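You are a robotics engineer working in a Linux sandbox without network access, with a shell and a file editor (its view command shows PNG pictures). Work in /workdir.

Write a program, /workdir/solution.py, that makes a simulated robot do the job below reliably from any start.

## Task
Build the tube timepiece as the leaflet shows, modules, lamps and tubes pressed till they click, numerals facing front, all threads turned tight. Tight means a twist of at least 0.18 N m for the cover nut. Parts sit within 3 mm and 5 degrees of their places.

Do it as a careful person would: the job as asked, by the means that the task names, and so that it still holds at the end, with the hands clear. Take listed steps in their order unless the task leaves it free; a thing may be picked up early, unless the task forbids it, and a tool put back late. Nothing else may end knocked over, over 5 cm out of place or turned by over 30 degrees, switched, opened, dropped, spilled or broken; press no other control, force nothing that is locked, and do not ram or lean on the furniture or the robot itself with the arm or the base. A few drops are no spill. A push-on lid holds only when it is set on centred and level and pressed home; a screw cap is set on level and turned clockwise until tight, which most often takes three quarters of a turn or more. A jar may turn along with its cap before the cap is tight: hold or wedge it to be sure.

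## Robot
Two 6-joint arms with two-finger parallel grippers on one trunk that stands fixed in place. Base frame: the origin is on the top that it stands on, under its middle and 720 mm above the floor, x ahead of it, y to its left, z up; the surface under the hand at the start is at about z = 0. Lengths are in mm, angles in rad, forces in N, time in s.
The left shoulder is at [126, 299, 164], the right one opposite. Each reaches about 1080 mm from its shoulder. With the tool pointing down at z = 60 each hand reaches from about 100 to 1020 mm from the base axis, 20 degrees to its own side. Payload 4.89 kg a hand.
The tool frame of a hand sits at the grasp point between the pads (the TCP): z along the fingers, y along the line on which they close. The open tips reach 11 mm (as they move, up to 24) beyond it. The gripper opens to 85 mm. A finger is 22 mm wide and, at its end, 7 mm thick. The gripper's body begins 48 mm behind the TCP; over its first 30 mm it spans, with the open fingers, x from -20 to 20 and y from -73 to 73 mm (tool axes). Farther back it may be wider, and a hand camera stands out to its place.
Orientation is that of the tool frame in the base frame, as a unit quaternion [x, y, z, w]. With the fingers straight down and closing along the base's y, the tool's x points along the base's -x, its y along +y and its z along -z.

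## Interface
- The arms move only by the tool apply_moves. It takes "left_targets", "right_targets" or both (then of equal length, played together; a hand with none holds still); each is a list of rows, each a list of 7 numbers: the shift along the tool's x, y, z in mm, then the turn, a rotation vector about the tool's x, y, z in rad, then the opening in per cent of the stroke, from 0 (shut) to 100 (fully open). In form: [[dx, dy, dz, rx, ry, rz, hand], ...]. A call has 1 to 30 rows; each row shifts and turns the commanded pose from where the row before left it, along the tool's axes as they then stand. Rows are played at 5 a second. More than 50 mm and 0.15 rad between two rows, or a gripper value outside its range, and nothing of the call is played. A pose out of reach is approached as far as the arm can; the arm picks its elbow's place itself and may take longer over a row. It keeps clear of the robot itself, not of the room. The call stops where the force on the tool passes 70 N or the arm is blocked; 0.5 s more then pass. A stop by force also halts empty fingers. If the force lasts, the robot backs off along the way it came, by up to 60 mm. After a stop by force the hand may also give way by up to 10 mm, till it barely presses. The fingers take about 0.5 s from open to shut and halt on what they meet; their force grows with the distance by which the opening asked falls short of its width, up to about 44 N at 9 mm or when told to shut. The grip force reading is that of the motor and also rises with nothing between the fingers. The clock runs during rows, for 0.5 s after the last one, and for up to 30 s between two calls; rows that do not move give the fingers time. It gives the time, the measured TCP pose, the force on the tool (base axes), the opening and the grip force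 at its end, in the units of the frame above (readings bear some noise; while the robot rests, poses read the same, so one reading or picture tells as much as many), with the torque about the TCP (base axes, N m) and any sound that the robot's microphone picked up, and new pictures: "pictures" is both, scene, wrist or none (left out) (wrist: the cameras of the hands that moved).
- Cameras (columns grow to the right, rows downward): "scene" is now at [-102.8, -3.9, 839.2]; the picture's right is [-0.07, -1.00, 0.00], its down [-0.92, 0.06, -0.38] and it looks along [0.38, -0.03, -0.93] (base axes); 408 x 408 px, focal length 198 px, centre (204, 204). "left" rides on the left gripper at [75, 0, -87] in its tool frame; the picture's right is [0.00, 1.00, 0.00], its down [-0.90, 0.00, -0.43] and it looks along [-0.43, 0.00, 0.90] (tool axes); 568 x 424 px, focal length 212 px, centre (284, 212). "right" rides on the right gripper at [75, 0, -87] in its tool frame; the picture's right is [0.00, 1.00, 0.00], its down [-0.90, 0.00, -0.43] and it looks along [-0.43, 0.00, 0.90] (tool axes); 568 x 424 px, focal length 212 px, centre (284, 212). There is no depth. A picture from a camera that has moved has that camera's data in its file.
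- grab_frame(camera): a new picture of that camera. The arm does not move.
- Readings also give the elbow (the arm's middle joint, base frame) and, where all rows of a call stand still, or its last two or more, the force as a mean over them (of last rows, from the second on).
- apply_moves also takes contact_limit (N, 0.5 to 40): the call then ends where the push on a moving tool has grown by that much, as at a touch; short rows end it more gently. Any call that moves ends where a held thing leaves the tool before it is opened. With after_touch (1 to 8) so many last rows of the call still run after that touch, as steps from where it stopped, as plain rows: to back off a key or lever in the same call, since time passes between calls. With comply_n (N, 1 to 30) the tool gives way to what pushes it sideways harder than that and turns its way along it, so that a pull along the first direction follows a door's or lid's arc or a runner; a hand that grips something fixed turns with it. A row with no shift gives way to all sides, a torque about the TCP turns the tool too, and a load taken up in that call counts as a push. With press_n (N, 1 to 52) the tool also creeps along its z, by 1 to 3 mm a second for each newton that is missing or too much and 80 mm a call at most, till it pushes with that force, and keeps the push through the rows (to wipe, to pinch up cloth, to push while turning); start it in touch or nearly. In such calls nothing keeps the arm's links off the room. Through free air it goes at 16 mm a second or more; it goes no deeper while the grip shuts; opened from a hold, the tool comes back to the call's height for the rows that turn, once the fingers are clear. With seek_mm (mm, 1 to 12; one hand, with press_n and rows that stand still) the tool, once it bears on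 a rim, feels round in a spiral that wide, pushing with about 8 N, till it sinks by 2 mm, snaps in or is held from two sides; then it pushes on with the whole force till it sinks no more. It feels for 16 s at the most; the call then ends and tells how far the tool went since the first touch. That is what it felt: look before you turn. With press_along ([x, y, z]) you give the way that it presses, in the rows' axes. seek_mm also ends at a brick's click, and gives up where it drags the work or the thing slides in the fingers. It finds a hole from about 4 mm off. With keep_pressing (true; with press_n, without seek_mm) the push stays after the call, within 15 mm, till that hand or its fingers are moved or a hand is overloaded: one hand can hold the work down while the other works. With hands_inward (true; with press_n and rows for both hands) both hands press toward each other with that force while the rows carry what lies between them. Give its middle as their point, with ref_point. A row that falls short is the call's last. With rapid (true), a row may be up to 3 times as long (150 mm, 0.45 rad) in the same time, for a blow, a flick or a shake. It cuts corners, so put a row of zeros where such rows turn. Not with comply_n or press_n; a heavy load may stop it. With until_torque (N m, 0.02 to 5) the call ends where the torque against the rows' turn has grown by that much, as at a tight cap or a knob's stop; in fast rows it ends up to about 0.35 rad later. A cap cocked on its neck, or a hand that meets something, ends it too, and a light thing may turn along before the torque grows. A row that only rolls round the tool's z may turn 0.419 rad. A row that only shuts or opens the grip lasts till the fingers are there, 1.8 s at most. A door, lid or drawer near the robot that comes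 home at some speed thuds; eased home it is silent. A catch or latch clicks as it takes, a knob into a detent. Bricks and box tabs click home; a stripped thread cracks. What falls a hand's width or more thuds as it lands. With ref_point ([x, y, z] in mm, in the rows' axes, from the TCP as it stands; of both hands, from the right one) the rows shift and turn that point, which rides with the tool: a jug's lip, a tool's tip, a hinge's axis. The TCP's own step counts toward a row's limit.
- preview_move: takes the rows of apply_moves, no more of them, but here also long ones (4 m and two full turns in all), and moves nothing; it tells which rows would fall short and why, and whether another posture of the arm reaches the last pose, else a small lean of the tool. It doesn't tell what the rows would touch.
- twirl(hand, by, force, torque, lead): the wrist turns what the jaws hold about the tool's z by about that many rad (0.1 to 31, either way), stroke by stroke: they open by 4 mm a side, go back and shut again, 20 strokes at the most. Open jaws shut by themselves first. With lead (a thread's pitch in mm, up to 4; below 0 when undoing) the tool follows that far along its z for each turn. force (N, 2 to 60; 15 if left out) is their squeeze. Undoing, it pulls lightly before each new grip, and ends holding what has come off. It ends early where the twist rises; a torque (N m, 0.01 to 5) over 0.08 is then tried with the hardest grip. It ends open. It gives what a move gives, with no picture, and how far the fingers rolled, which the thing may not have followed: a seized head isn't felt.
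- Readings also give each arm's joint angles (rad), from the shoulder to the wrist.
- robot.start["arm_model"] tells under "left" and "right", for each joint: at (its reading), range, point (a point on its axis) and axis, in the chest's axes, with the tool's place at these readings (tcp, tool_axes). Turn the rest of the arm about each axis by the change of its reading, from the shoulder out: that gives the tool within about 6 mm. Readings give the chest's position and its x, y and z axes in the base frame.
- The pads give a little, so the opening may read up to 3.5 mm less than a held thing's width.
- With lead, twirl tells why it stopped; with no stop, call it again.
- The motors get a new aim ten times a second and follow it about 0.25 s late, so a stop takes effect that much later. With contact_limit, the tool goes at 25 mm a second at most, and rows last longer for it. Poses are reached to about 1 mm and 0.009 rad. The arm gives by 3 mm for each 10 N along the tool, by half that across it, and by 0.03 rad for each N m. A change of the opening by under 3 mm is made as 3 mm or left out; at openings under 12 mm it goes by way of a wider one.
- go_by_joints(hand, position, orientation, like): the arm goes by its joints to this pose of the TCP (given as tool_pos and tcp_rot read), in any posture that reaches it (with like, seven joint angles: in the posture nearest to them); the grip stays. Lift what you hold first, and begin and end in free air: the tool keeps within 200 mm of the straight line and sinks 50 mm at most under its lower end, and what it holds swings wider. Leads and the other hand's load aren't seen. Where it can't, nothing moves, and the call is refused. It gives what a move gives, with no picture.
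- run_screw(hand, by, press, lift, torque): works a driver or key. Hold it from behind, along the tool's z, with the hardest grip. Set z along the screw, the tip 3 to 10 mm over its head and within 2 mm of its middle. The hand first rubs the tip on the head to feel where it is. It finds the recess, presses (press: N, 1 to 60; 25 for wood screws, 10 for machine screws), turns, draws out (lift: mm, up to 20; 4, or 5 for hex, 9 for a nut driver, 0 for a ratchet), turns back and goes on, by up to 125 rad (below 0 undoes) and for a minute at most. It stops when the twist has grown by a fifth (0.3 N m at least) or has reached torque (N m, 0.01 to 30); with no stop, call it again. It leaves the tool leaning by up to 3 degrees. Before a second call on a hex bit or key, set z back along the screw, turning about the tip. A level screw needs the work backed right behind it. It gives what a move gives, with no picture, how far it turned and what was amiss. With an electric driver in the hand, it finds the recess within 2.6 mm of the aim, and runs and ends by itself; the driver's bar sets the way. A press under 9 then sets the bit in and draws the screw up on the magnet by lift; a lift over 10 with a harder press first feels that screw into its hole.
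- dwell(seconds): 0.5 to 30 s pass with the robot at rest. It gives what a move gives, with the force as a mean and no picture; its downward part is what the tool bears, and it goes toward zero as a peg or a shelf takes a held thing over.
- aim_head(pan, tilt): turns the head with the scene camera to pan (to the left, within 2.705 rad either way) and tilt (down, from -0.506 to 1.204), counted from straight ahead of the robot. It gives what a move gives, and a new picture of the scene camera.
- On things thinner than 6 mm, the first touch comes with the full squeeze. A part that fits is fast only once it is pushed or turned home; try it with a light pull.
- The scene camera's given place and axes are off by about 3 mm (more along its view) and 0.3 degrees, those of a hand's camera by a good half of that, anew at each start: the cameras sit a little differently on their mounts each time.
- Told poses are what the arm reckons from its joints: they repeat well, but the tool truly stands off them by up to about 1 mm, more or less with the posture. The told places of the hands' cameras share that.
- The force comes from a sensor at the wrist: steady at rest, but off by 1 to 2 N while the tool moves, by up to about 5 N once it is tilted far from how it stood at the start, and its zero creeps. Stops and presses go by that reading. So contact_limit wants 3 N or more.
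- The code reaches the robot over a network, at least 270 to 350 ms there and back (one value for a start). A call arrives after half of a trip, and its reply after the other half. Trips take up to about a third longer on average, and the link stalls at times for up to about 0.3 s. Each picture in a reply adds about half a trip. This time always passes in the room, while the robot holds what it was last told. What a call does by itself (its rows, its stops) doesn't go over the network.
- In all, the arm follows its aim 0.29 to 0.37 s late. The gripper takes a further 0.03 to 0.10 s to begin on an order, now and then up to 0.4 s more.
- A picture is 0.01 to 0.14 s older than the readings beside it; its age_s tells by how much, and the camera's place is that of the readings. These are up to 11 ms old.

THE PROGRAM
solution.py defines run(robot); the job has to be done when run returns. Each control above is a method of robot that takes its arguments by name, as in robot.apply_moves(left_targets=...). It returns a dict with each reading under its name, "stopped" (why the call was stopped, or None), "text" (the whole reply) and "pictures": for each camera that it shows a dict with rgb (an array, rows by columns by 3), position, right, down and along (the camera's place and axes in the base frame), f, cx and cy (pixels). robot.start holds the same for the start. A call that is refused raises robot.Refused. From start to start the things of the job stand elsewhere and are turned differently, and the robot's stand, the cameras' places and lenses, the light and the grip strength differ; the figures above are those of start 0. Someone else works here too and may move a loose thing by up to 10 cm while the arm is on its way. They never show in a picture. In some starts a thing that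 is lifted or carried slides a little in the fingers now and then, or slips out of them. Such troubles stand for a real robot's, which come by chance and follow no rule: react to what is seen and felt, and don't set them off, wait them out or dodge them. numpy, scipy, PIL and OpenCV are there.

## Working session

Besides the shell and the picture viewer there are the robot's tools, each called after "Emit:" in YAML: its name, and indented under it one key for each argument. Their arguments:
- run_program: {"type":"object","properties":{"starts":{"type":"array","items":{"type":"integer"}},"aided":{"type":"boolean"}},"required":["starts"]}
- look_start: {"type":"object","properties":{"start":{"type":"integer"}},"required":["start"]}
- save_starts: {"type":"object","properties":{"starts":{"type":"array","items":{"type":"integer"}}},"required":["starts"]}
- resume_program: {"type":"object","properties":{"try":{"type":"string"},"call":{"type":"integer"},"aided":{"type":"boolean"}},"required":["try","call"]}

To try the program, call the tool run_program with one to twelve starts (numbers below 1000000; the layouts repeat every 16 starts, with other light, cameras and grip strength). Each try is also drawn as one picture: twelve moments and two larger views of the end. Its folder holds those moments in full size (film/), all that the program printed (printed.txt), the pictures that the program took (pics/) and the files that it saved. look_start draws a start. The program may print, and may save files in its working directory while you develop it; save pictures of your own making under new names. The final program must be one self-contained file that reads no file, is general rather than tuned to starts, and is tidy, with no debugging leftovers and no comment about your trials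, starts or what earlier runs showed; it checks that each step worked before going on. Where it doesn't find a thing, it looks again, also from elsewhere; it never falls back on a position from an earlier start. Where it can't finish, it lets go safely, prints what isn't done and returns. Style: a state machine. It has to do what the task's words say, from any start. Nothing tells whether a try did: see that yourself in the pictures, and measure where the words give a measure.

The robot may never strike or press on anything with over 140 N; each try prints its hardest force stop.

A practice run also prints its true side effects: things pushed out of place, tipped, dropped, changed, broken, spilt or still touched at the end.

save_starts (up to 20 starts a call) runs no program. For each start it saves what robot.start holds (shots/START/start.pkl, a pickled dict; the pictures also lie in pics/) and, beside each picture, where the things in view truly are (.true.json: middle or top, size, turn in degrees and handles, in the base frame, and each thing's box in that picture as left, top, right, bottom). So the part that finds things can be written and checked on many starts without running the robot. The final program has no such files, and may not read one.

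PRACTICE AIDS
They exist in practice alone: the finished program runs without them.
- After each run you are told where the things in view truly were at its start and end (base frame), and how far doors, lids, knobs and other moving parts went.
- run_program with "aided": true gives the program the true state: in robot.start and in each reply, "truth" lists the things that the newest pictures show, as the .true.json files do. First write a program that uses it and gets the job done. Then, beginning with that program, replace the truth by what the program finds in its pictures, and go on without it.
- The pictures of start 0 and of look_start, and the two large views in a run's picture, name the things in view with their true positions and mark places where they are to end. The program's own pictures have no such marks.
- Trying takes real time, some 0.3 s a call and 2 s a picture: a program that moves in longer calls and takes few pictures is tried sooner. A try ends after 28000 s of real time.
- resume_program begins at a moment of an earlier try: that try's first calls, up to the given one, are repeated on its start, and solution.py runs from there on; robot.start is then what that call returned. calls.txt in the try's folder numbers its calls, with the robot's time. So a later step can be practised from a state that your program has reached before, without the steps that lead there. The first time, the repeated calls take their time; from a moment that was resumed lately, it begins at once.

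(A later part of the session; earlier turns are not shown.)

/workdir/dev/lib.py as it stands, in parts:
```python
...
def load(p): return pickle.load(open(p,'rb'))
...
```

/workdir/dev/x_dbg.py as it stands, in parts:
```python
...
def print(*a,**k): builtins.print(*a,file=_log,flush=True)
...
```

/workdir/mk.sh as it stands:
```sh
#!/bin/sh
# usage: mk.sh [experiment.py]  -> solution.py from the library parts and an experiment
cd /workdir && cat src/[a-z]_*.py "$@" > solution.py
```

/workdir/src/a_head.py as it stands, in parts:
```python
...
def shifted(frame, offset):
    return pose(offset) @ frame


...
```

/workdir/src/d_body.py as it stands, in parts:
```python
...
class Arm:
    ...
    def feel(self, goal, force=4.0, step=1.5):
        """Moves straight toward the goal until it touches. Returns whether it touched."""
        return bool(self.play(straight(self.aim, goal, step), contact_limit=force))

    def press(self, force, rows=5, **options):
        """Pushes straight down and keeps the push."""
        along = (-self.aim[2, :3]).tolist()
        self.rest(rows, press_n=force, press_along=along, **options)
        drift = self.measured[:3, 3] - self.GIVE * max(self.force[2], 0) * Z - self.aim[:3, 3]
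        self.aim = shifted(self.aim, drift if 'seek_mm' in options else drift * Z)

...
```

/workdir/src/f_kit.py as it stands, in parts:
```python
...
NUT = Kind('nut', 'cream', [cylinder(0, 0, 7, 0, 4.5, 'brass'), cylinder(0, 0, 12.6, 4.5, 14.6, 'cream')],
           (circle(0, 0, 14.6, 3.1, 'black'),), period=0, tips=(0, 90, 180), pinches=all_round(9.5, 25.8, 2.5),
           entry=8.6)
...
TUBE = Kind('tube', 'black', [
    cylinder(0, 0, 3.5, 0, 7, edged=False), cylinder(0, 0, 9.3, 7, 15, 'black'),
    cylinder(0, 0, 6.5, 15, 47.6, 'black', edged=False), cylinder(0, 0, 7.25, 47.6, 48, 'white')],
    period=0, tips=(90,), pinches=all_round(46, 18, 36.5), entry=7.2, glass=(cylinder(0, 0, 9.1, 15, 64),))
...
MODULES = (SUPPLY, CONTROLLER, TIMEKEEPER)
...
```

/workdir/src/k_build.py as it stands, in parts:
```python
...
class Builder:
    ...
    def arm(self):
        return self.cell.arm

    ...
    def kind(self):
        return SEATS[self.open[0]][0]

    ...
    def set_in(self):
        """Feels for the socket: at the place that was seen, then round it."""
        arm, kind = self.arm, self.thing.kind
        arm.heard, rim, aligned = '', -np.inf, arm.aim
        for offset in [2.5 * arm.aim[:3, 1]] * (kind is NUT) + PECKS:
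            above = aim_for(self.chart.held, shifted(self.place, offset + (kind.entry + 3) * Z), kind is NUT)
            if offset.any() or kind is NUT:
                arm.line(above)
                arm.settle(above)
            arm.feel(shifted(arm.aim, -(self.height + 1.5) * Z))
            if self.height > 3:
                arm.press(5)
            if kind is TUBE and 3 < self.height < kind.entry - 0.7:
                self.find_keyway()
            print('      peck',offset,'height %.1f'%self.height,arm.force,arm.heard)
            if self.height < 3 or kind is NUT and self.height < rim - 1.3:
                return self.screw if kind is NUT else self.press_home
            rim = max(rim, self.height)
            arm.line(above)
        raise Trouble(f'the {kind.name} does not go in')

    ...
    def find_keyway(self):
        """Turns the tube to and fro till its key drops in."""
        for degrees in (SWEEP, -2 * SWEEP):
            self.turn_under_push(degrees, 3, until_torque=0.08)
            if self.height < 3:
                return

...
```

```bash
cd /workdir && ls runs/ | tr '\n' ' '; for r in runs/013* runs/014* runs/017*; do echo "== $r"; ls $r | head -20 | tr '\n' ' '; echo; head -60 $r/printed.txt | cut -c1-220; done
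```

```text
002_start1 003_start0 004_start0 005_start0 005_start1 005_start2 005_start3 005_start4 005_start5 005_start6 005_start7 006_start10 006_start11 006_start12 006_start13 006_start14 006_start15 006_start8 006_start9 007_start0 008_start0 009_start9 010_start0 011_start0 012_start8 013_start0 014_start0 015_start0 016_start0 017_start0 018_start0 019_start0 020_start0 021_start0 022_start0 023_start0 024_start0 025_start0 026_start0 027_start0 028_start0 029_start0 030_start0 031_start0 032_start8 033_start0 033_start10 033_start2 033_start8 034_start16 034_start17 034_start18 034_start19 034_start20 034_start21 034_start22 034_start23 035_start16 035_start25 == runs/013_start0
a0.pkl a1.pkl a2.pkl a3.pkl a4.pkl a5.pkl calls.txt film film.png pics printed.txt solution.py 
above t 6.9 [ 405.5 -255.2  149.8] yaw 88.2 f [0.5, 0.5, -0.5] T [-0.06, 0.08, 0.0] gap 30.4 gf 0.1 | right joints allow a turn about the tool's z of: [4.363, -1.571]
near t 8.5 [ 405.6 -254.9   50.2] yaw 88.1 f [0.0, 0.0, 0.0] T [0.01, -0.01, 0.01] gap 30.4 gf 0.1 | right joints allow a turn about the tool's z of: [4.363, -1.571]
touch t 11.6 [ 405.2 -254.7   37.5] yaw 88.1 f [0.1, -0.2, 1.2] T [0.05, 0.03, 0.02] gap 30.4 gf 0.0 | right joints allow a turn about the tool's z of: [4.363, -1.571] stopped in row 8 (right hand): the force on the tool
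shut t 13.2 [ 405.5 -254.8   40.2] yaw 88.1 f [-0.7, 0.3, 7.8] T [-0.04, 0.1, -0.01] gap 16.0 gf 43.9 | right joints allow a turn about the tool's z of: [4.363, -1.571]
lift t 15.4 [ 405.2 -254.8   52.7] yaw 88.1 f [0.9, 0.0, -0.9] T [0.01, 0.13, 0.0] gap 16.0 gf 44.2 | right joints allow a turn about the tool's z of: [4.363, -1.571]
lift t 16.8 [ 404.5 -254.5  133. ] yaw 88.1 f [0.8, -0.4, -1.1] T [0.06, 0.13, -0.01] gap 16.0 gf 44.4 | right joints allow a turn about the tool's z of: [4.363, -1.571]
over t 20.2 [208.1  73.2 129.3] yaw 56.2 f [0.3, -0.3, -1.2] T [0.07, 0.04, -0.01] gap 16.0 gf 43.7 | right joints allow a turn about the tool's z of: [2.967, -2.967]
near t 21.6 [208.8  72.9  75. ] yaw 56.2 f [0.0, 0.3, -0.7] T [-0.04, 0.0, 0.0] gap 16.0 gf 43.4 | right joints allow a turn about the tool's z of: [2.967, -2.967]
ins t 25.1 [208.4  73.6  68.1] yaw 56.2 f [-0.1, 0.3, -1.0] T [0.07, 0.01, 0.0] gap 16.0 gf 44.6 | right joints allow a turn about the tool's z of: [2.967, -2.967] stopped in row 11 (right hand): the force on the tool ch
p20 t 27.9 [208.9  74.   65.4] yaw 56.2 f [-1.8, -1.9, 19.8] T [0.01, 0.16, -0.01] gap 16.0 gf 44.3 | right joints allow a turn about the tool's z of: [2.967, -2.967]
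p45 t 30.8 [208.9  74.1  62. ] yaw 56.2 f [-5.3, -7.0, 44.1] T [-0.12, 0.15, -0.01] gap 16.0 gf 44.0 | right joints allow a turn about the tool's z of: [2.967, -2.967] heard: snap
open t 33.0 [208.8  74.   61.8] yaw 56.2 f [-0.7, -0.2, -0.1] T [0.02, -0.09, 0.0] gap 35.6 gf 0.0 | right joints allow a turn about the tool's z of: [2.967, -2.967]
time_s: 34.5
left_tool_pos: [250.0, 470.0, 329.7]
left_tcp_rot: [0.0, 1.0, -0.001, -0.001]
left_ft_force: [0.3, 0.0, -0.3]
left_torque: [0.01, 0.06, 0.01]
left_finger_gap: 85.1
left_gripper_force: 0.1
left_joint angles: [-1.005, -0.867, 0.0, 2.091, 1.222, 1.571, -1.007]
left_elbow: [-108.0, 141.9, 439.0]
right_tool_pos: [208.6, 73.3, 104.5]
right_tcp_rot: [-0.471, 0.882, 0.0, 0.001]
right_ft_force: [0.3, -0.6, -1.0]
right_torque: [0.09, 0.05, -0.01]
right_finger_gap: 85.1
right_gripper_force: 0.0
right_joint angles: [1.014, 0.195, 0.0, 2.016, 2.213, 1.571, 0.035]
right_elbow: [97.9, -345.9, 581.1]
right joints allow a turn about the tool's z of: [2.967, -2.967]
chest position: [-0.1, 0.0, 163.9]
chest axes: [[1.0, 0.0, 0.0], [0.0, 1.0, 0.0], [0.0, 0.0, 1.0]]
head pan, tilt: [-0.07, 1.182]
== runs/014_start0
c1.pkl c5.pkl calls.txt cov0.pkl cov1.pkl cov2.pkl film film.png n0.pkl n1.pkl nd0.pkl nd1.pkl no0.pkl no1.pkl pics printed.txt s1.pkl s5.pkl solution.py sp0.pkl 
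c shut t 9.9 [ 404.9 -261.1   41. ] yaw 87.9 f [-0.1, -0.3, 0.6] T [0.05, -0.02, 0.01] gap 16.0 gf 43.6 | 
ins t 20.2 [205.7  68.9  68.7] yaw 56.2 f [0.3, 1.3, 0.2] T [-0.03, 0.04, 0.02] gap 16.0 gf 43.6 | stopped in row 8 (right hand): CONTACT
p15 t 22.4 [205.5  68.9  66.7] yaw 56.2 f [-1.4, -1.7, 15.2] T [0.13, 0.13, 0.0] gap 16.0 gf 43.7 | 
p25 t 24.6 [205.4  68.9  62.9] yaw 56.2 f [-3.5, -3.7, 25.2] T [-0.13, 0.14, 0.0] gap 16.0 gf 43.7 | heard: snap
open t 26.5 [205.4  68.9  62.8] yaw 56.2 f [0.3, -0.1, 0.2] T [0.02, 0.06, 0.0] gap 29.5 gf 0.0 | 
t shut t 34.2 [ 407.5 -183.7   39.6] yaw 87.6 f [-3.0, -1.6, 20.9] T [-0.05, -0.12, -0.01] gap 19.6 gf 42.4 | 
ins t 43.0 [167.2  11.6  68.5] yaw 55.9 f [-0.2, 0.5, 1.6] T [-0.02, -0.05, 0.01] gap 19.6 gf 42.8 | stopped in row 4 (right hand): CONTACT
p15 t 45.2 [167.2  11.8  68.5] yaw 55.9 f [-2.8, -4.0, 14.2] T [0.01, -0.02, 0.01] gap 19.6 gf 42.3 | 
p25 t 47.4 [167.2  11.8  68.4] yaw 55.9 f [-4.3, -6.9, 24.8] T [0.08, -0.05, 0.02] gap 19.6 gf 42.6 | 
p35 t 49.6 [167.2  11.7  68.1] yaw 56.0 f [-5.8, -10.1, 36.0] T [0.12, -0.06, 0.02] gap 19.6 gf 42.9 | 
p45 t 51.8 [167.2  11.7  68. ] yaw 56.0 f [-7.6, -13.6, 47.5] T [0.14, -0.05, 0.01] gap 19.6 gf 42.4 | 
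open t 54.1 [167.3  11.8  68.2] yaw 56.0 f [-0.2, -0.3, 0.5] T [0.05, -0.02, 0.0] gap 30.1 gf 0.1 | 
s shut t 61.4 [ 228.3 -316.6  128.3] yaw 79.9 f [-0.1, 0.2, 0.2] T [-0.04, 0.0, 0.01] gap 0.0 gf 35.5 | 
ins t 78.2 [330.7 266.  146.5] yaw -135.3 f [0.3, -0.1, -0.1] T [0.01, 0.04, 0.01] gap 0.0 gf 35.1 | 
p15 t 80.4 [330.5 265.3 109.9] yaw -135.3 f [1.4, 0.0, 0.3] T [0.0, 0.22, 0.01] gap 0.0 gf 35.4 | 
p25 t 82.5 [330.7 265.1  74.6] yaw -135.3 f [0.7, -0.4, 0.3] T [0.06, 0.1, 0.0] gap 0.0 gf 35.5 | 
p35 t 84.7 [330.3 264.7  38.4] yaw -135.3 f [0.7, -0.1, 0.1] T [0.02, 0.11, 0.02] gap 0.0 gf 35.8 | 
p45 t 86.9 [330.6 265.4  38. ] yaw -135.3 f [-5.1, -12.2, 46.0] T [-0.1, 0.08, 0.03] gap 0.0 gf 33.7 | 
open t 89.1 [330.5 265.4  38. ] yaw -135.3 f [0.4, -0.5, -0.2] T [0.07, 0.05, 0.01] gap 30.1 gf 0.1 | 
STOP t 95.3 [327.2 237.4  23.9] yaw -127.6 f [-1.0, -1.5, 5.6] T [0.1, 0.13, 0.02] gap 27.2 gf 0.8 | stops so far: 1, the hardest at 90 N stopped in row 3 (right hand): the force on the tool passed its limit at 90 N (the
sp shut t 96.6 [327.  236.3  25. ] yaw -127.7 f [0.0, 0.0, -0.2] T [0.01, 0.0, 0.01] gap 0.0 gf 35.7 | stops so far: 1, the hardest at 90 N
sp ins t 109.3 [158.9  54.7  61.1] yaw 97.9 f [0.7, -0.7, 0.4] T [0.13, 0.1, 0.02] gap 0.0 gf 35.5 | stops so far: 1, the hardest at 90 N stopped in row 17 (right hand): CONTACT
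sp shut t 118.6 [ 289.2 -324.1   30. ] yaw 20.2 f [0.8, -0.5, 0.0] T [0.07, 0.12, 0.02] gap 12.8 gf 44.0 | stops so far: 1, the hardest at 90 N
sp ins t 128.7 [240.2 188.3  76.4] yaw 55.4 f [0.2, 0.0, 1.1] T [0.04, 0.09, 0.03] gap 12.8 gf 43.5 | stops so far: 1, the hardest at 90 N stopped in row 8 (right hand): CONTACT
seek t 134.2 [237.9 187.2  56.7] yaw 55.4 f [-0.2, -0.5, 0.7] T [0.11, 0.0, 0.01] gap 12.8 gf 44.6 | the right tool went since the first touch: [-1.9, -1.2, -19.5] stops so far: 1, the hardest at 90 N stopped in row 6 (r
cov shut t 144.1 [374.5  40.6  22.9] yaw 87.9 f [-3.5, -2.2, 24.0] T [-0.06, 0.16, 0.04] gap 38.0 gf 42.6 | stops so far: 1, the hardest at 90 N
cov ins t 153.2 [173.   97.9  51.2] yaw 55.5 f [0.0, 0.7, 0.0] T [0.02, 0.06, -0.03] gap 37.6 gf 42.5 | stops so far: 1, the hardest at 90 N stopped in row 10 (right hand): CONTACT
nut shut t 163.4 [ 312.  -214.6   26.3] yaw 20.4 f [1.1, -0.4, 0.3] T [0.07, 0.14, 0.01] gap 25.9 gf 43.8 | stops so far: 1, the hardest at 90 N
nut ins t 173.0 [116.2 -12.5  74.7] yaw 54.5 f [0.2, 0.6, 0.1] T [-0.02, 0.11, 0.0] gap 25.9 gf 43.6 | stops so far: 1, the hardest at 90 N stopped in row 12 (right hand): CONTACT
twirl t 192.8 [115.8 -12.   76.4] yaw 94.8 f [0.5, -0.2, 0.2] T [0.03, 0.08, 0.0] gap 0.0 gf 35.4 | stops so far: 1, the hardest at 90 N fingers rolled: 2.443 strokes: 2 stopped: the grip shut on nothing
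twirl t 195.4 [115.8 -12.   76.4] yaw 94.8 f [0.6, -0.1, 0.1] T [0.01, 0.09, 0.01] gap 0.0 gf 35.4 | stops so far: 1, the hardest at 90 N fingers rolled: 0.0 strokes: 0 stopped: the jaws are shut, and hold nothing
twirl t 197.9 [115.9 -12.   76.4] yaw 94.8 f [0.3, -0.3, 0.1] T [0.04, 0.05, 0.01] gap 0.0 gf 35.2 | stops so far: 1, the hardest at 90 N fingers rolled: 0.0 strokes: 0 stopped: the jaws are shut, and hold nothing
STOP t 204.4 [ 242.7 -155.5   22.1] yaw 19.7 f [-0.4, -1.0, 4.9] T [0.09, 0.08, 0.01] gap 45.2 gf 0.1 | stops so far: 2, the hardest at 90 N stopped in row 3 (right hand): the force on the tool passed its limit at 70 N (
nut shut t 206.2 [ 242.5 -155.4   24.2] yaw 19.7 f [0.3, 0.3, 1.1] T [0.02, -0.04, 0.01] gap 25.6 gf 44.2 | stops so far: 3, the hardest at 90 N stopped in row 1 (right hand): the force on the tool passed its limit at 70
nut ins t 216.8 [239.4 185.4  71. ] yaw 54.8 f [0.7, 0.0, 0.7] T [-0.01, 0.11, 0.01] gap 25.6 gf 43.9 | stops so far: 3, the hardest at 90 N stopped in row 16 (right hand): CONTACT
twirl t 245.4 [240.9 186.1  73.3] yaw -175.0 f [-0.2, 0.5, -0.1] T [-0.09, 0.02, 0.08] gap 5.6 gf 42.6 | stops so far: 3, the hardest at 90 N fingers rolled: 4.014 strokes: 2 stopped: the grip shut on nothing
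twirl t 280.0 [241.9 185.3  73.4] yaw 149.7 f [0.2, 0.2, -0.5] T [-0.04, 0.04, 0.0] gap 12.8 gf 0.0 | stops so far: 3, the hardest at 90 N fingers rolled: 3.246 strokes: 5 stopped: it turns too hard, or the strokes slip,
twirl t 344.3 [242.1 184.9  73.5] yaw 123.6 f [0.2, -0.8, -0.1] T [0.11, 0.05, 0.0] gap 12.8 gf 0.0 | stops so far: 3, the hardest at 90 N fingers rolled: 6.702 strokes: 9
== runs/017_start0
calls.txt film film.png pics printed.txt solution.py t0.pkl t1.pkl t2.pkl t3.pkl t4.pkl 
t shut t 12.0 [ 407.8 -181.8   41.2] yaw 88.1 f [0.2, -0.4, 0.6] T [0.07, 0.03, 0.01] gap 19.6 gf 43.6 | 
[167.  12.  74.]
STOP t 23.8 [165.3  14.   70.1] yaw 56.1 f [0.9, -0.5, 0.2] T [0.08, 0.12, 0.0] gap 19.6 gf 43.7 | stopped in row 6 (right hand): CONTACT
STOP t 30.1 [166.2  14.   70.1] yaw 56.1 f [0.2, 0.1, -0.3] T [0.03, 0.03, 0.0] gap 19.6 gf 43.9 | stopped in row 5 (right hand): CONTACT
STOP t 36.4 [167.4  13.9  70. ] yaw 56.1 f [0.2, -0.3, 0.4] T [0.06, 0.03, 0.0] gap 19.6 gf 43.2 | stopped in row 6 (right hand): CONTACT
STOP t 42.9 [168.3  13.9  69.8] yaw 56.1 f [0.5, -0.3, 0.4] T [0.03, 0.07, 0.01] gap 19.6 gf 44.0 | stopped in row 6 (right hand): CONTACT
STOP t 49.2 [169.4  13.8  70. ] yaw 56.1 f [-0.2, -0.4, 0.3] T [0.07, -0.01, 0.01] gap 19.6 gf 44.1 | stopped in row 5 (right hand): CONTACT
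dy 2 70.1>70.1 70.1>70.1 70.0>69.9 69.8>69.8 70.0>69.9
STOP t 55.4 [165.3  13.2  70. ] yaw 56.1 f [0.4, 0.0, 0.2] T [0.03, 0.06, 0.0] gap 19.6 gf 43.7 | stopped in row 6 (right hand): CONTACT
STOP t 62.0 [166.2  13.4  69.9] yaw 56.1 f [1.1, 0.2, -0.2] T [0.0, 0.11, 0.0] gap 19.6 gf 43.7 | stopped in row 7 (right hand): CONTACT
STOP t 68.4 [167.3  13.2  69.8] yaw 56.1 f [-0.1, -0.6, -0.1] T [0.1, -0.02, 0.01] gap 19.6 gf 44.0 | stopped in row 6 (right hand): CONTACT
STOP t 74.8 [168.2  13.2  70.1] yaw 56.1 f [0.7, 0.0, 0.6] T [0.01, 0.09, 0.0] gap 19.6 gf 43.7 | stopped in row 6 (right hand): CONTACT
STOP t 81.1 [169.1  13.3  70.1] yaw 56.1 f [0.6, -0.2, 0.5] T [0.05, 0.08, 0.01] gap 19.6 gf 44.3 | stopped in row 6 (right hand): CONTACT
dy 1 70.0>70.0 69.9>69.7 69.8>69.8 70.1>70.1 70.1>70.1
STOP t 87.7 [165.3  12.1  69.6] yaw 56.1 f [1.1, 0.2, -0.2] T [0.07, 0.08, 0.0] gap 19.6 gf 43.6 | stopped in row 6 (right hand): CONTACT
STOP t 94.4 [165.7  12.4  70. ] yaw 56.1 f [0.9, 0.0, -0.4] T [0.07, 0.08, 0.0] gap 19.6 gf 43.9 | stopped in row 6 (right hand): CONTACT
STOP t 101.4 [166.5  12.3  69.9] yaw 56.1 f [0.3, 1.1, -0.1] T [-0.02, 0.03, 0.02] gap 19.6 gf 43.3 | stopped in row 6 (right hand): CONTACT
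STOP t 107.9 [167.5  12.4  69.8] yaw 56.1 f [0.0, -0.4, -0.3] T [0.14, 0.03, 0.01] gap 19.6 gf 43.7 | stopped in row 6 (right hand): CONTACT
STOP t 114.4 [168.6  12.1  69.9] yaw 56.1 f [0.5, -0.5, 0.1] T [0.07, 0.07, 0.0] gap 19.6 gf 43.4 | stopped in row 6 (right hand): CONTACT
dy 0 69.6>68.9 70.0>68.7 69.9>69.0 69.8>69.3 69.9>69.8
STOP t 120.8 [164.9  11.3  70.2] yaw 56.1 f [1.3, -0.1, -0.1] T [0.04, 0.16, 0.01] gap 19.6 gf 43.5 | stopped in row 6 (right hand): CONTACT
STOP t 127.3 [165.9  11.3  70.1] yaw 56.1 f [0.5, 0.4, -0.3] T [-0.04, 0.08, 0.02] gap 19.6 gf 44.1 | stopped in row 7 (right hand): CONTACT
STOP t 133.8 [167.1  11.5  69.6] yaw 56.1 f [0.3, -0.5, -0.8] T [0.16, -0.05, 0.0] gap 19.6 gf 44.0 | stopped in row 6 (right hand): CONTACT
STOP t 140.5 [167.9  11.1  69.6] yaw 56.1 f [0.5, 0.1, 0.1] T [0.1, 0.06, 0.0] gap 19.6 gf 44.2 | stopped in row 6 (right hand): CONTACT
STOP t 146.9 [168.9  11.3  70. ] yaw 56.1 f [0.4, 0.0, 0.1] T [0.1, 0.03, 0.01] gap 19.6 gf 43.6 | stopped in row 6 (right hand): CONTACT
dy -1 70.2>70.2 70.1>70.0 69.6>68.7 69.6>69.1 70.0>69.9
STOP t 153.2 [164.7   9.8  70. ] yaw 56.1 f [0.4, -0.3, 0.4] T [0.04, 0.06, 0.01] gap 19.6 gf 43.8 | stopped in row 5 (right hand): CONTACT
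STOP t 159.7 [165.8  10.   69.9] yaw 56.1 f [0.3, 0.1, -0.1] T [0.01, 0.03, 0.01] gap 19.6 gf 43.7 | stopped in row 6 (right hand): CONTACT
STOP t 166.1 [166.8   9.9  70. ] yaw 56.1 f [-0.1, -0.1, 0.4] T [0.02, -0.02, 0.01] gap 19.6 gf 43.9 | stopped in row 6 (right hand): CONTACT
STOP t 172.7 [168.    9.9  69.4] yaw 56.1 f [0.9, 1.2, -1.1] T [0.01, 0.02, 0.0] gap 19.6 gf 43.7 | stopped in row 7 (right hand): CONTACT
STOP t 179.5 [169.1  10.7  69.3] yaw 56.1 f [0.9, 0.7, -0.5] T [0.08, 0.04, 0.01] gap 19.6 gf 44.1 | stopped in row 7 (right hand): CONTACT
dy -2 70.0>70.0 69.9>69.9 70.0>70.0 69.4>68.5 69.3>68.6
```

```bash
cd /workdir && cat dev/truth.py dev/lib.py dev/shots.py | head -120; ls shots | head -30 | tr '\n' ' '; python3 -c "
import json,glob
f=sorted(glob.glob('shots/0/pics/*.true.json'))
print(f)
d=json.load(open(f[-1]))
print(json.dumps(d)[:3500])"
```

```text
exec(open('/workdir/dev/d1.py').read().split("if __name__=='__main__':\n  for")[0])
KIND={v:k for k,v in NAMES.items()}
BENCH={0:(440,470),1:(438,424),2:(438,676),3:(440,520),4:(438,470),5:(438,470),6:(390,474),7:(438,472),8:(385,424),9:(440,472),10:(390,922),11:(438,470),12:(440,472),13:(440,472),14:(440,472),15:(390,422)}
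def true_things(s,L=None):
    L=L or layout(s); out=[]; H=holder_from(L); out.append(Thing(TUBE_HOLDER,H))
    for t in L:
        k=KIND.get(t['name'])
        if not k: continue
        x,y,z=t['centre']
        if k is PLINTH: F=upright(x,y,0,t['yaw'])
        elif t['tilt'] and k is LAMP: F=upright(x,y,0,t['yaw'])@k.lying(90)
        elif t['tilt'] and k is TIMEKEEPER: F=upright(x,y,0,t['yaw'])@k.lying(36)
        elif t['tilt']: F=upright(x,y,z,t['yaw'])@turn(Y,12)@pose(-k.middle)
        else: F=upright(x,y,{COVER:12,TUBE:7,LAMP:7}.get(k,7 if k in MODULES and z>14 else 0),t['yaw'])
        out.append(Thing(k,F))
        if k is COVER: out.append(Thing(COVER_REST,upright(x,y,0,t['yaw'])))
    M=[t for t in out if t.kind in MODULES and abs(t.frame[2,3]-7)<.01]
    m=M[0]; out.append(Thing(MODULE_HOLDER,shifted(m.frame@pose(({SUPPLY:-72,CONTROLLER:5,TIMEKEEPER:82}[m.kind],0,0)),-7*Z)))
    if s==2: out.append(Thing(LAMP,H@pose((75,26,7))))
    if s==10: out.append(Thing(NUT,upright(330,520,0)))
    return out
import glob,pickle,sys,json,os
for f in sorted(glob.glob('/workdir/src/*.py')): exec(compile(open(f).read(),f,'exec'))
np.set_printoptions(precision=2,suppress=True,linewidth=200)
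def save(name,im): cv2.imwrite('/workdir/view/'+name+'.png',np.ascontiguousarray(np.clip(im,0,255).astype(np.uint8)[...,::-1]))
MOUNT0=pose((75,0,-87),np.array([[0,-np.cos(.4443),-np.sin(.4443)],[1,0,0],[0,-np.sin(.4443),np.cos(.4443)]]))
def load(p): return pickle.load(open(p,'rb'))
def draw(view,items,k=3,crop=None,g=0.7,rot=True):
    im=(255*(np.clip(view.image,0,255)/255)**g).astype(np.uint8); im=cv2.resize(im,None,fx=k,fy=k,interpolation=cv2.INTER_CUBIC)
    for P,col in items:
        for x,y in ((view.project(P)+.5)*k-.5):
            if 0<=x<im.shape[1]-1 and 0<=y<im.shape[0]-1: im[int(y+.5),int(x+.5)]=col
    if crop is not None:
        x0,y0,x1,y1=[int(c*k) for c in crop]; P=400*k; im=np.pad(im,((P,P),(P,P),(0,0)))[max(y0+P,0):y1+P,max(x0+P,0):x1+P]
    return im[::-1,::-1] if rot else im
def tile(ims,c):
    H=max(i.shape[0] for i in ims); W=max(i.shape[1] for i in ims)
    ims=[np.pad(i,((0,H-i.shape[0]),(0,W-i.shape[1]),(0,0))) for i in ims]
    while len(ims)%c: ims.append(np.zeros_like(ims[0]))
    return np.vstack([np.hstack(ims[i:i+c]) for i in range(0,len(ims),c)])
def around(view,p,w,h=None):
    c=view.project(np.array(p,float)); h=h or w; x,y=int(c[0]),int(c[1]); return (x-w,y-h,x+w,y+h)
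exec(open('/workdir/dev/truth.py').read())
KINDS={k.name:k for k in (PLINTH,COVER,TUBE_HOLDER,MODULE_HOLDER,COVER_REST,*MODULES,NUT,SPACER,LAMP,TUBE)}
def rundir(s): return sorted(glob.glob('/workdir/runs/*_start%d'%s))[-1] if isinstance(s,int) else '/workdir/runs/'+s
def things_of(d):
    out=[]
    for n,F,m,seat in d['things']:
        out.append(Thing(KINDS[n],F,m,bool(seat)))
    return out
def shotview(d,lenses=None,things=None):
    M,z=(lenses or d['lenses']).get(d['hand'],(np.eye(4),1))
    v=View(d['pic'],camera_pose(d['pic'])@M,[Solid(*b) for b in d['blockers']],z); v.balance(Bench(*d['bench']),solids_of(things_of(d) if things is None else things,True)); return v
def shots(s): return [load(f) for f in sorted(glob.glob(rundir(s)+'/s[0-9]*.pkl'))]
def edge_items(v,things,col=(255,255,0)): return [(carry(t.frame,visible_edges(v,t.kind,t.frame,solids_of([o for o in things if o is not t]))[:,:3]),col) for t in things]
0 1 10 11 12 13 14 15 2 3 4 5 6 7 8 9 ['shots/0/pics/000_left.true.json', 'shots/0/pics/000_right.true.json', 'shots/0/pics/000_scene.true.json']
{"time_s": 0.0, "things": [{"name": "clock plinth", "centre": [188.0, 87.0, 26.0], "size": [272.0, 90.0, 52.0], "yaw": -124.0, "tilt": 0, "foot_top_z": [0.0, 52.0], "box": [147, 193, 211, 236]}, {"name": "cover spacer", "centre": [312.0, -278.0, 6.0], "size": [13.0, 13.0, 12.0], "yaw": 169.0, "tilt": 0, "foot_top_z": [0.0, 12.0]}, {"name": "clock cover", "centre": [374.0, 40.0, 14.0], "size": [262.0, 38.0, 4.0], "yaw": -92.0, "tilt": 0, "foot_top_z": [12.0, 16.0], "box": [160, 174, 216, 183]}, {"name": "controller module", "centre": [405.0, -255.0, 16.0], "size": [44.0, 24.0, 17.0], "yaw": -92.0, "tilt": 0, "foot_top_z": [7.0, 24.0], "box": [244, 166, 254, 171]}, {"name": "timekeeper module", "centre": [408.0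, -178.0, 16.0], "size": [36.0, 24.0, 17.0], "yaw": -92.0, "tilt": 0, "foot_top_z": [7.0, 24.0], "box": [229, 167, 237, 172]}, {"name": "cover nut", "centre": [310.0, -215.0, 8.0], "size": [26.0, 26.0, 15.0], "yaw": 75.0, "tilt": 0, "foot_top_z": [0.0, 15.0]}, {"name": "digit tube", "centre": [307.0, 423.0, 39.0], "size": [19.0, 19.0, 64.0], "yaw": -91.0, "tilt": 0, "foot_top_z": [7.0, 71.0], "box": [99, 190, 107, 198]}, {"name": "digit tube", "centre": [359.0, 422.0, 39.0], "size": [19.0, 19.0, 64.0], "yaw": -56.0, "tilt": 0, "foot_top_z": [7.0, 71.0], "box": [100, 179, 108, 188]}, {"name": "digit tube", "centre": [306.0, 373.0, 39.0], "size": [19.0, 19.0, 64.0], "yaw": -111.0, "tilt": 0, "foot_top_z": [7.0, 71.0], "box": [109, 189, 118, 197]}, {"name": "digit tube", "centre": [358.0, 372.0, 39.0], "size": [19.0, 19.0, 64.0], "yaw": -81.0, "tilt": 0, "foot_top_z": [7.0, 71.0], "box": [111, 179, 119, 187]}, {"name": "digit tube", "centre": [305.0, 323.0, 39.0], "size": [19.0, 19.0, 64.0], "yaw": -131.0, "tilt": 0, "foot_top_z": [7.0, 71.0], "box": [122, 189, 129, 197]}, {"name": "digit tube", "centre": [357.0, 322.0, 39.0], "size": [19.0, 19.0, 64.0], "yaw": -76.0, "tilt": 0, "foot_top_z": [7.0, 71.0], "box": [122, 178, 130, 187]}, {"name": "dot lamp", "centre": [304.0, 273.0, 29.0], "size": [12.0, 12.0, 43.0], "yaw": -91.0, "tilt": 0, "foot_top_z": [7.0, 50.0]}, {"name": "dot lamp", "centre": [356.0, 272.0, 29.0], "size": [12.0, 12.0, 43.0], "yaw": -91.0, "tilt": 0, "foot_top_z": [7.0, 50.0]}, {"name": "leaflet", "centre": [539.0, -50.0, 133.0], "size": [420.0, 193.0, 265.0], "yaw": -90.0, "tilt": 0, "foot_top_z": [0.0, 265.0], "box": [151, 95, 256, 168]}, {"name": "cover rest", "centre": [374.0, 40.0, 6.0], "size": [184.0, 50.0, 12.0], "yaw": -92.0, "tilt": 0, "foot_top_z":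 [0.0, 12.0], "box": [168, 173, 207, 185]}]}
```

```bash
cd /workdir && python3 - <<'E'
import re
p='src/k_build.py'; s=open(p).read()
old=s[s.index("            arm.feel(shifted(arm.aim, -(self.height + 1.5) * Z))"):s.index("            rim = max(rim, self.height)")]
new='''            arm.feel(shifted(arm.aim, -(self.height + 1.5) * Z))
            touch = self.height
            if touch > 3:
                arm.press(17 if kind in MODULES else 5)
            if kind is TUBE and 3 < self.height < kind.entry - 0.7:
                self.find_keyway()
            print('      peck',offset,'touch %.1f height %.1f'%(touch,self.height),arm.force,arm.heard)
            if self.height < 3 or kind is NUT and self.height < rim - 1.3 or kind in MODULES and self.height < touch - 0.9:
                return self.screw if kind is NUT else self.press_home
'''
s=s.replace(old,new)
open(p,'w').write(s)
E
./mk.sh dev/x_dbg.py; cat > lg.sh <<'E'
#!/bin/sh
# usage: lg.sh START [width]
d=$(ls -d /workdir/runs/*_start$1 | tail -1)
grep -v "^      [a-z ]* \[.*(z" $d/log.txt | cut -c1-${2:-170}
E
chmod +x lg.sh
```

```text
(no output)
```

Emit:
run_program:
  starts: [16,25]

```text
start 16: the program ran to its end; ended at 1096 s after 597 calls; force stops 0; side effects: tc lamp1 is still touched; picture: runs/036_start16/film.png
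truly, at the start (base frame, mm): clock plinth middle [188.0, 87.0, 26.0], turned -124.0 degrees; cover spacer middle [312.0, -278.0, 6.0], turned 169.0 degrees; cover spacer middle [289.0, -324.0, 6.0], turned -17.0 degrees; clock cover middle [374.0, 40.0, 14.0], turned -92.0 degrees; supply module middle [257.0, -478.0, 10.0], turned 91.0 degrees; controller module middle [405.0, -255.0, 16.0], turned -92.0 degrees; timekeeper module middle [408.0, -178.0, 16.0], turned -92.0 degrees; cover nut middle [242.0, -156.0, 8.0], turned -41.0 degrees; cover nut middle [310.0, -215.0, 8.0], turned 75.0 degrees; digit tube middle [307.0, 423.0, 39.0], turned -91.0 degrees; digit tube middle [359.0, 422.0, 39.0], turned -56.0 degrees; digit tube middle [306.0, 373.0, 39.0], turned -111.0 degrees; digit tube middle [358.0, 372.0, 39.0], turned -81.0 degrees; digit tube middle [305.0, 323.0, 39.0], turned -131.0 degrees; digit tube middle [357.0, 322.0, 39.0], turned -76.0 degrees; dot lamp middle [304.0, 273.0, 29.0], turned -91.0 degrees
truly, at the end (base frame, mm): clock plinth middle [186.0, 86.0, 26.0], turned -124.0 degrees; clock cover middle [170.0, 97.0, 42.0], turned -124.0 degrees; supply module middle [248.0, 135.0, 39.0], turned -124.0 degrees; controller module middle [206.0, 73.0, 38.0], turned -124.0 degrees; timekeeper module middle [167.0, 15.0, 38.0], turned -124.0 degrees; cover nut middle [238.0, 196.0, 51.0], turned -21.0 degrees; cover nut middle [103.0, -3.0, 51.0], turned 179.0 degrees; digit tube middle [307.0, 423.0, 39.0], turned -91.0 degrees; digit tube middle [359.0, 422.0, 39.0], turned -56.0 degrees; digit tube middle [358.0, 372.0, 39.0], turned -81.0 degrees; digit tube middle [305.0, 323.0, 39.0], turned -131.0 degrees; dot lamp middle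 [150.0, 66.0, 52.0], turned 23.0 degrees; dot lamp middle [192.0, 120.0, 120.0], turned -96.0 degrees; cover rest middle [374.0, 40.0, 6.0], turned -92.0 degrees; tube holder middle [331.0, 348.0, 7.0], turned -91.0 degrees; leaflet middle [539.0, -50.0, 133.0], turned -90.0 degrees

start 25: the program ran to its end; ended at 626 s after 357 calls; force stops 0; side effects: tc timekeeper is still touched; picture: runs/036_start25/film.png
truly, at the start (base frame, mm): clock plinth middle [171.0, -100.0, 26.0], turned 63.0 degrees; cover spacer middle [312.0, 65.0, 6.0], turned -127.0 degrees; clock cover middle [402.0, 20.0, 14.0], turned -90.0 degrees; supply module middle [405.0, -338.0, 17.0], turned -90.0 degrees; controller module middle [405.0, -268.0, 16.0], turned -90.0 degrees; timekeeper module middle [405.0, -190.0, 16.0], turned -90.0 degrees; cover nut middle [349.0, -331.0, 8.0], turned -14.0 degrees; cover nut middle [331.0, -206.0, 8.0], turned -64.0 degrees; digit tube middle [287.0, 322.0, 39.0], turned -38.0 degrees; digit tube middle [301.0, 274.0, 39.0], turned -63.0 degrees; digit tube middle [266.0, 211.0, 39.0], turned -113.0 degrees; digit tube middle [316.0, 226.0, 39.0], turned -58.0 degrees; dot lamp middle [281.0, 163.0, 29.0], turned -73.0 degrees; dot lamp middle [331.0, 178.0, 29.0], turned -73.0 degrees; leaflet middle [539.0, -50.0, 133.0], turned -90.0 degrees; leaflet middle [541.0, 395.0, 133.0], turned 90.0 degrees
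truly, at the end (base frame, mm): clock plinth middle [173.0, -99.0, 26.0], turned 62.0 degrees; cover spacer middle [254.0, 100.0, 6.0], turned -76.0 degrees; cover spacer middle [312.0, 65.0, 6.0], turned -127.0 degrees; clock cover middle [402.0, 20.0, 14.0], turned -90.0 degrees; supply module middle [116.0, -154.0, 39.0], turned 62.0 degrees; controller module middle [152.0, -88.0, 38.0], turned 62.0 degrees; timekeeper module middle [190.0, -30.0, 99.0], turned 74.0 degrees; cover nut middle [331.0, -206.0, 8.0], turned -64.0 degrees; digit tube middle [237.0, 306.0, 39.0], turned -73.0 degrees; digit tube middle [287.0, 322.0, 39.0], turned -38.0 degrees; digit tube middle [252.0, 259.0, 39.0], turned -93.0 degrees; digit tube middle [301.0, 274.0, 39.0], turned -63.0 degrees; digit tube middle [266.0, 211.0, 39.0], turned -113.0 degrees; digit tube middle [316.0, 226.0, 39.0], turned -58.0 degrees; dot lamp middle [281.0, 163.0, 29.0], turned -73.0 degrees; dot lamp middle [331.0, 178.0, 29.0], turned -73.0 degrees
```

```bash
cd /workdir && ./lg.sh 16 150 | sed -n '16,260p' | grep -v "shot "
```

```text
[survey] t 108.3 call 46 cpu 10.2 plinth [188.  87.   0.] y-124 t0 m0.53; tube hol [330. 348.   0.] y-91 t0 m0.00; cover [373.  42.  12.] y88 t0 m0.68
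[locate] t 132.0 call 53 cpu 1.3 supply module [ 257.   -476.91    0.  ] y91 t0 m0.84
[plan] t 132.0 call 53 cpu 0.0 left seat 0 cost 26 lean 6/6 open 29
      hover 0.7817095440118529 [-1.65 -0.03  0.  ] 0.21376709059878327
[fetch] t 172.6 call 66 cpu 0.9 
      load 0.70 [-0.29 -0.05 -0.25] [0.05 0.94 0.02] gap 16.1
      miss 0.41 [187.74  87.37   0.13] -123.86
      load 0.74 [-0.33 -0.1  -0.94] [ 0.11 -0.19  0.14] gap 16.1
      miss 0.23 [187.96  87.25   0.04] -123.83
[align] t 183.2 call 72 cpu 0.4 
      peck [0. 0. 0.] touch 8.5 height 2.9 [-3.6 -2.  11.1] 
[set_in] t 187.6 call 74 cpu 0.0 
      press 16 height 2.9 [-3.8  1.2 17.3] 
      press 23 height 2.8 [-5.1  2.2 23. ] 
      press 30 height 2.8 [-6.5  3.5 30.1] 
      press 38 height 2.5 [-7.7  4.9 37.4] 
      press 46 height 2.5 [-9.1  6.3 43.6] 
[press_home] t 199.1 call 80 cpu 0.0 
press_home: the supply module does not click
[recover] t 203.5 call 82 cpu 0.0 
      load 0.67 [-2.69  0.41 -1.62] [  0.07 -10.27   0.03] gap 16.1
      miss 1.94 [187.67  87.75   0.05] -123.73
      load 0.70 [-0.96 -0.45  0.07] [-0.   -0.71  0.11] gap 16.1
      miss 0.93 [187.74  87.41   0.28] -123.77
      load 0.69 [0.11 0.14 0.65] [ 0.04 -0.01  0.13] gap 16.1
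      miss 0.17 [187.42  87.32  -0.1 ] -123.73
[align] t 213.4 call 91 cpu 0.5 
      peck [0. 0. 0.] touch 5.6 height 3.2 [-4.1  2.2 17.6] 
[set_in] t 218.0 call 93 cpu 0.0 
      press 16 height 3.2 [-1.1  2.3 14.4] 
      press 23 height 3.0 [-5.4  3.1 23.3] 
      ! apply_moves 96 None ['snap']
      press 30 height -0.0 [-3.9  5.2 29.3] snap
[press_home] t 225.6 call 97 cpu 0.0 
[release] t 229.3 call 100 cpu 0.0 
      check 0.31 [ 0.45 -0.24  0.  ]
[check] t 229.3 call 101 cpu 0.2 
[locate] t 239.3 call 107 cpu 1.6 controller module [ 403.62 -255.03    7.  ] y-92 t0 m0.72
[plan] t 239.3 call 107 cpu 0.0 left seat 1 cost 16 lean 0/0 open 31
      hover 0.7703901441863261 [0.1  0.16 0.  ] 0.8535726635841928
[fetch] t 253.8 call 116 cpu 0.1 
      load 0.62 [ 0.98  0.22 -0.06] [0.08 0.18 0.3 ] gap 19.9
      miss 0.77 [187.39  87.58  -0.37] -123.75
      load 0.56 [-0.84 -0.46  0.86] [0.09 0.65 0.33] gap 19.9
      miss 0.86 [187.16  87.54  -0.34] -123.76
      load 0.51 [ 0.3   0.   -1.06] [ 0.01 -0.7   0.37] gap 19.9
      miss 0.38 [187.17  87.59  -0.16] -123.76
[align] t 265.6 call 125 cpu 0.6 
      peck [0. 0. 0.] touch 7.8 height 6.4 [-3.5  3.9 16.5] 
[set_in] t 270.1 call 127 cpu 0.0 
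      press 16 height 6.4 [-3.7  2.8 14.2] 
      press 23 height 4.3 [-4.7  4.3 22.3] 
      ! apply_moves 130 None ['snap']
      press 30 height 1.2 [-4.4  5.1 25.2] snap
[press_home] t 277.8 call 131 cpu 0.0 
[release] t 281.5 call 134 cpu 0.0 
      check 0.28 [-0.24 -0.78  0.  ]
[check] t 281.5 call 135 cpu 0.3 
[locate] t 293.5 call 141 cpu 1.9 timekeeper module [ 407.04 -177.      7.  ] y-92 t0 m0.75
[plan] t 293.5 call 141 cpu 0.0 left seat 2 cost 12 lean 0/0 open 32
      hover 0.8263076928191273 [ 0.22 -0.58  0.  ] 0.33531565657252155
[fetch] t 306.9 call 150 cpu 0.1 
      load 0.81 [-0.39 -0.28  1.37] [ 0.01  0.36 -0.05] gap 19.6
      miss 0.38 [187.43  87.77  -0.39] -123.75
      load 0.74 [-0.6   0.16  0.15] [ 0.02 -0.81  0.07] gap 19.6
      miss 0.67 [187.58  87.64  -0.08] -123.91
      load 0.75 [-0.81 -0.04  0.82] [ 0.   -0.07  0.03] gap 19.6
      miss 0.84 [187.43  87.48   0.36] -123.82
      load 0.71 [0.27 0.29 0.19] [ 0.   -0.21 -0.03] gap 19.6
      miss 0.27 [187.36  87.55  -0.15] -123.88
[align] t 321.1 call 162 cpu 0.8 
      peck [0. 0. 0.] touch 5.3 height 5.2 [-2.   0.7 16.2] 
      peck [0.9 0.  0. ] touch 4.4 height -0.2 [-1.2  1.5 10.4] 
[set_in] t 333.4 call 169 cpu 0.0 
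      ! apply_moves 170 None ['snap']
      press 16 height -1.8 [-1.2  2.1 14.4] snap
[press_home] t 337.1 call 171 cpu 0.0 
[release] t 340.8 call 174 cpu 0.0 
      check 0.31 [ 0.47 -0.56  0.  ]
[check] t 340.8 call 175 cpu 0.2 
[locate] t 351.5 call 181 cpu 0.5 spacer [ 288.3  -324.13   -0.  ] y0 t0 m0.87
[plan] t 351.5 call 181 cpu 0.1 left seat 4 cost 2 lean 0/0 open 26
      hover 0.8583906597304976 [0.16 0.08 0.  ] 0.0
[fetch] t 364.2 call 190 cpu 0.1 
      load 0.83 [-0.5  -0.87  1.5 ] [ 0.02 -3.45 -0.  ] gap 13.9
      miss 0.50 [187.02  87.78  -0.01] -123.62
      load 0.83 [0.76 0.18 0.23] [ 0.01 -0.38 -0.  ] gap 13.9
      miss 0.40 [187.34  87.81   0.03] -123.63
[align] t 377.4 call 197 cpu 0.3 
      peck [0. 0. 0.] touch 21.9 height 15.3 [0.8 0.3 0.2] 
      peck [0.9 0.  0. ] touch 22.1 height 13.3 [ 0.3 -0.2 -0.2] 
      peck [0.45 0.78 0.  ] touch 22.1 height 14.6 [ 0.4 -0.4  0.3] 
      peck [-0.45  0.78  0.  ] touch -0.5 height -0.5 [ 0.9 -0.4  0.5] 
[set_in] t 404.3 call 213 cpu 0.1 
      press 6 height -0.5 [0.4 1.3 5.8] 
[press_home] t 408.1 call 215 cpu 0.0 
[release] t 411.8 call 218 cpu 0.0 
      check 0.53 [-1.03 -0.81  0.  ]
[check] t 411.8 call 219 cpu 0.2 
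[locate] t 422.4 call 225 cpu 0.6 spacer [ 311.03 -276.77   -0.  ] y0 t0 m0.90
[plan] t 422.4 call 225 cpu 0.2 left seat 3 cost 2 lean 0/0 open 26
      hover 0.8195154785642256 [ 0.09 -0.65  0.  ] 0.0
[fetch] t 443.2 call 235 cpu 0.2 
      load 0.86 [0.06 0.13 0.3 ] [ 0.    0.08 -0.  ] gap 13.7
      miss 0.65 [187.99  87.54   0.02] -123.62
      load 0.87 [-0.19  0.45 -0.17] [0.01 0.42 0.  ] gap 13.7
      miss 0.62 [188.13  87.36   0.21] -123.67
      load 0.86 [-0.49  0.01  0.14] [0.   0.81 0.  ] gap 13.7
      miss 0.15 [188.13  87.69   0.24] -123.67
[align] t 454.9 call 244 cpu 0.4 
      peck [0. 0. 0.] touch -0.0 height -0.0 [ 0.3 -0.2  0.5] 
[set_in] t 460.4 call 245 cpu 0.0 
      press 6 height -0.0 [-0.4  0.6  3.4] 
[press_home] t 464.2 call 247 cpu 0.0 
[release] t 468.0 call 250 cpu 0.0 
      check 0.58 [1.22 2.67 0.  ]
[check] t 468.0 call 251 cpu 0.1 
[locate] t 477.7 call 257 cpu 1.3 cover [373.77  41.27  12.  ] y88 t0 m0.67
[plan] t 477.7 call 257 cpu 0.0 left seat 5 cost 4 lean 0/0 open 51
      hover 0.6635946401300297 [-0.48 -0.21  0.  ] 0.20859363503544037
[fetch] t 498.6 call 267 cpu 0.3 
      load 0.73 [ 0.21 -0.72  1.21] [-0.12 -0.26 -0.22] gap 37.9
      miss 0.61 [187.68  88.05   0.11] -123.71
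      load 0.72 [-0.32 -0.17 -0.23] [-0.15  0.06  0.21] gap 37.9
      miss 0.76 [187.61  88.     0.06] -123.65
      load 0.72 [-0.44 -0.48 -0.4 ] [-0.18 -0.25 -0.2 ] gap 37.9
      miss 0.94 [187.43  87.92  -0.12] -123.67
      load 0.70 [0.08 0.23 0.39] [ 0.14 -0.17  0.32] gap 37.9
      miss 0.64 [187.47  87.92  -0.15] -123.71
      load 0.68 [ 0.28  0.31 -0.13] [ 0.05  0.56 -0.27] gap 37.9
      miss 0.62 [187.77  87.96  -0.02] -123.69
[align] t 514.8 call 282 cpu 1.1 
      peck [0. 0. 0.] touch -0.1 height -0.1 [ 1.  -0.4  0.5] 
[set_in] t 519.2 call 283 cpu 0.0 
      press 6 height -0.2 [-0.2  1.3  5.6] 
[press_home] t 523.1 call 285 cpu 0.0 
[release] t 526.9 call 288 cpu 0.0 
      check 0.81 [ 0.39 -0.27  0.  ]
[check] t 526.9 call 289 cpu 0.3 
[locate] t 536.8 call 295 cpu 0.6 nut [ 240.72 -155.13    0.  ] y0 t0 m0.78
[plan] t 536.8 call 295 cpu 2.2 left seat 6 cost 26 lean 0/0 open 39
      hover 0.8272419111391045 [ 0.19 -0.52  0.  ] 0.0
[fetch] t 560.5 call 305 cpu 0.2 
      load 0.43 [-0.56 -0.75  0.48] [-0.03 -1.33  0.  ] gap 26.4
      miss 1.26 [187.92  87.57  -0.18] -123.72
      load 0.60 [-0.08  0.2  -0.72] [ 0.03  1.23 -0.  ] gap 26.4
      miss 0.28 [188.1   87.67   0.15] -123.78
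[align] t 569.3 call 311 cpu 0.3 
      peck [-1.87 -1.66  0.  ] touch 9.3 height 9.3 [-0.9  1.1  5.3] 
      peck [0. 0. 0.] touch 8.9 height 6.9 [-0.4  0.2  2.9] 
[set_in] t 582.6 call 320 cpu 0.0 
      stroke 300 height 6.1 [-0.4  0.1  2.7] 0.04
      stroke 300 height 5.9 [-0.5  0.   3.2] 0.03
      stroke 300 height 4.5 [-1.6  0.6  6.2] 0.03
      stroke 300 height 3.9 [-0.9  0.6  2.9] 0.03
      stroke 300 height 3.1 [3.2 0.8 1.7] 0.03
      stroke 300 height 2.8 [0.1 0.5 3. ] 0.01
      stroke 300 height 1.9 [-1.2  1.2  3.2] 0.04
      ! apply_moves 356 stopped in row 6 (left hand): the torque grew by the amount asked; the commanded pose is now the measured one []
      twist -0.15 height 1.4
      twist 0.18 height 1.4
      twist 0.14 height 1.4
      twist 0.19 height 1.3
      twist 0.27 height 1.2
      twist 0.20 height 1.1
      twist 0.23 height 1.0
      twist 0.28 height 1.0
      twist 0.35 height 0.9
[screw] t 688.1 call 364 cpu 0.2 
[release] t 692.2 call 367 cpu 0.0 
      check 0.80 [-0.21 -0.22  0.  ]
[check] t 692.2 call 368 cpu 0.1 
[locate] t 703.1 call 374 cpu 0.5 nut [ 308.84 -214.1     0.  ] y0 t0 m0.83
[plan] t 703.1 call 374 cpu 1.6 right seat 7 cost 28 lean 0/0 open 39
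[fetch] t 731.9 call 380 cpu 1.1 
fetch: the right arm stopped short: it was held back
[recover] t 736.3 call 382 cpu 0.0 
[locate] t 744.6 call 388 cpu 0.5 nut [ 309.43 -214.15    0.  ] y0 t0 m0.79
[plan] t 744.6 call 388 cpu 0.9 right seat 7 cost 22 lean 0/0 open 39
      hover 0.784259214767494 [-0.02 -0.19  0.  ] 0.0
[fetch] t 760.4 call 397 cpu 0.1 
      load 0.45 [ 0.03  0.03 -0.6 ] [ 0.03 -4.82 -0.  ] gap 26.4
      miss 0.44 [187.86  87.62  -0.03] -123.93
      load 0.43 [ 1.29 -0.21 -0.29] [-0.    1.08  0.  ] gap 26.4
      miss 0.64 [188.22  87.6    0.  ] -123.92
```

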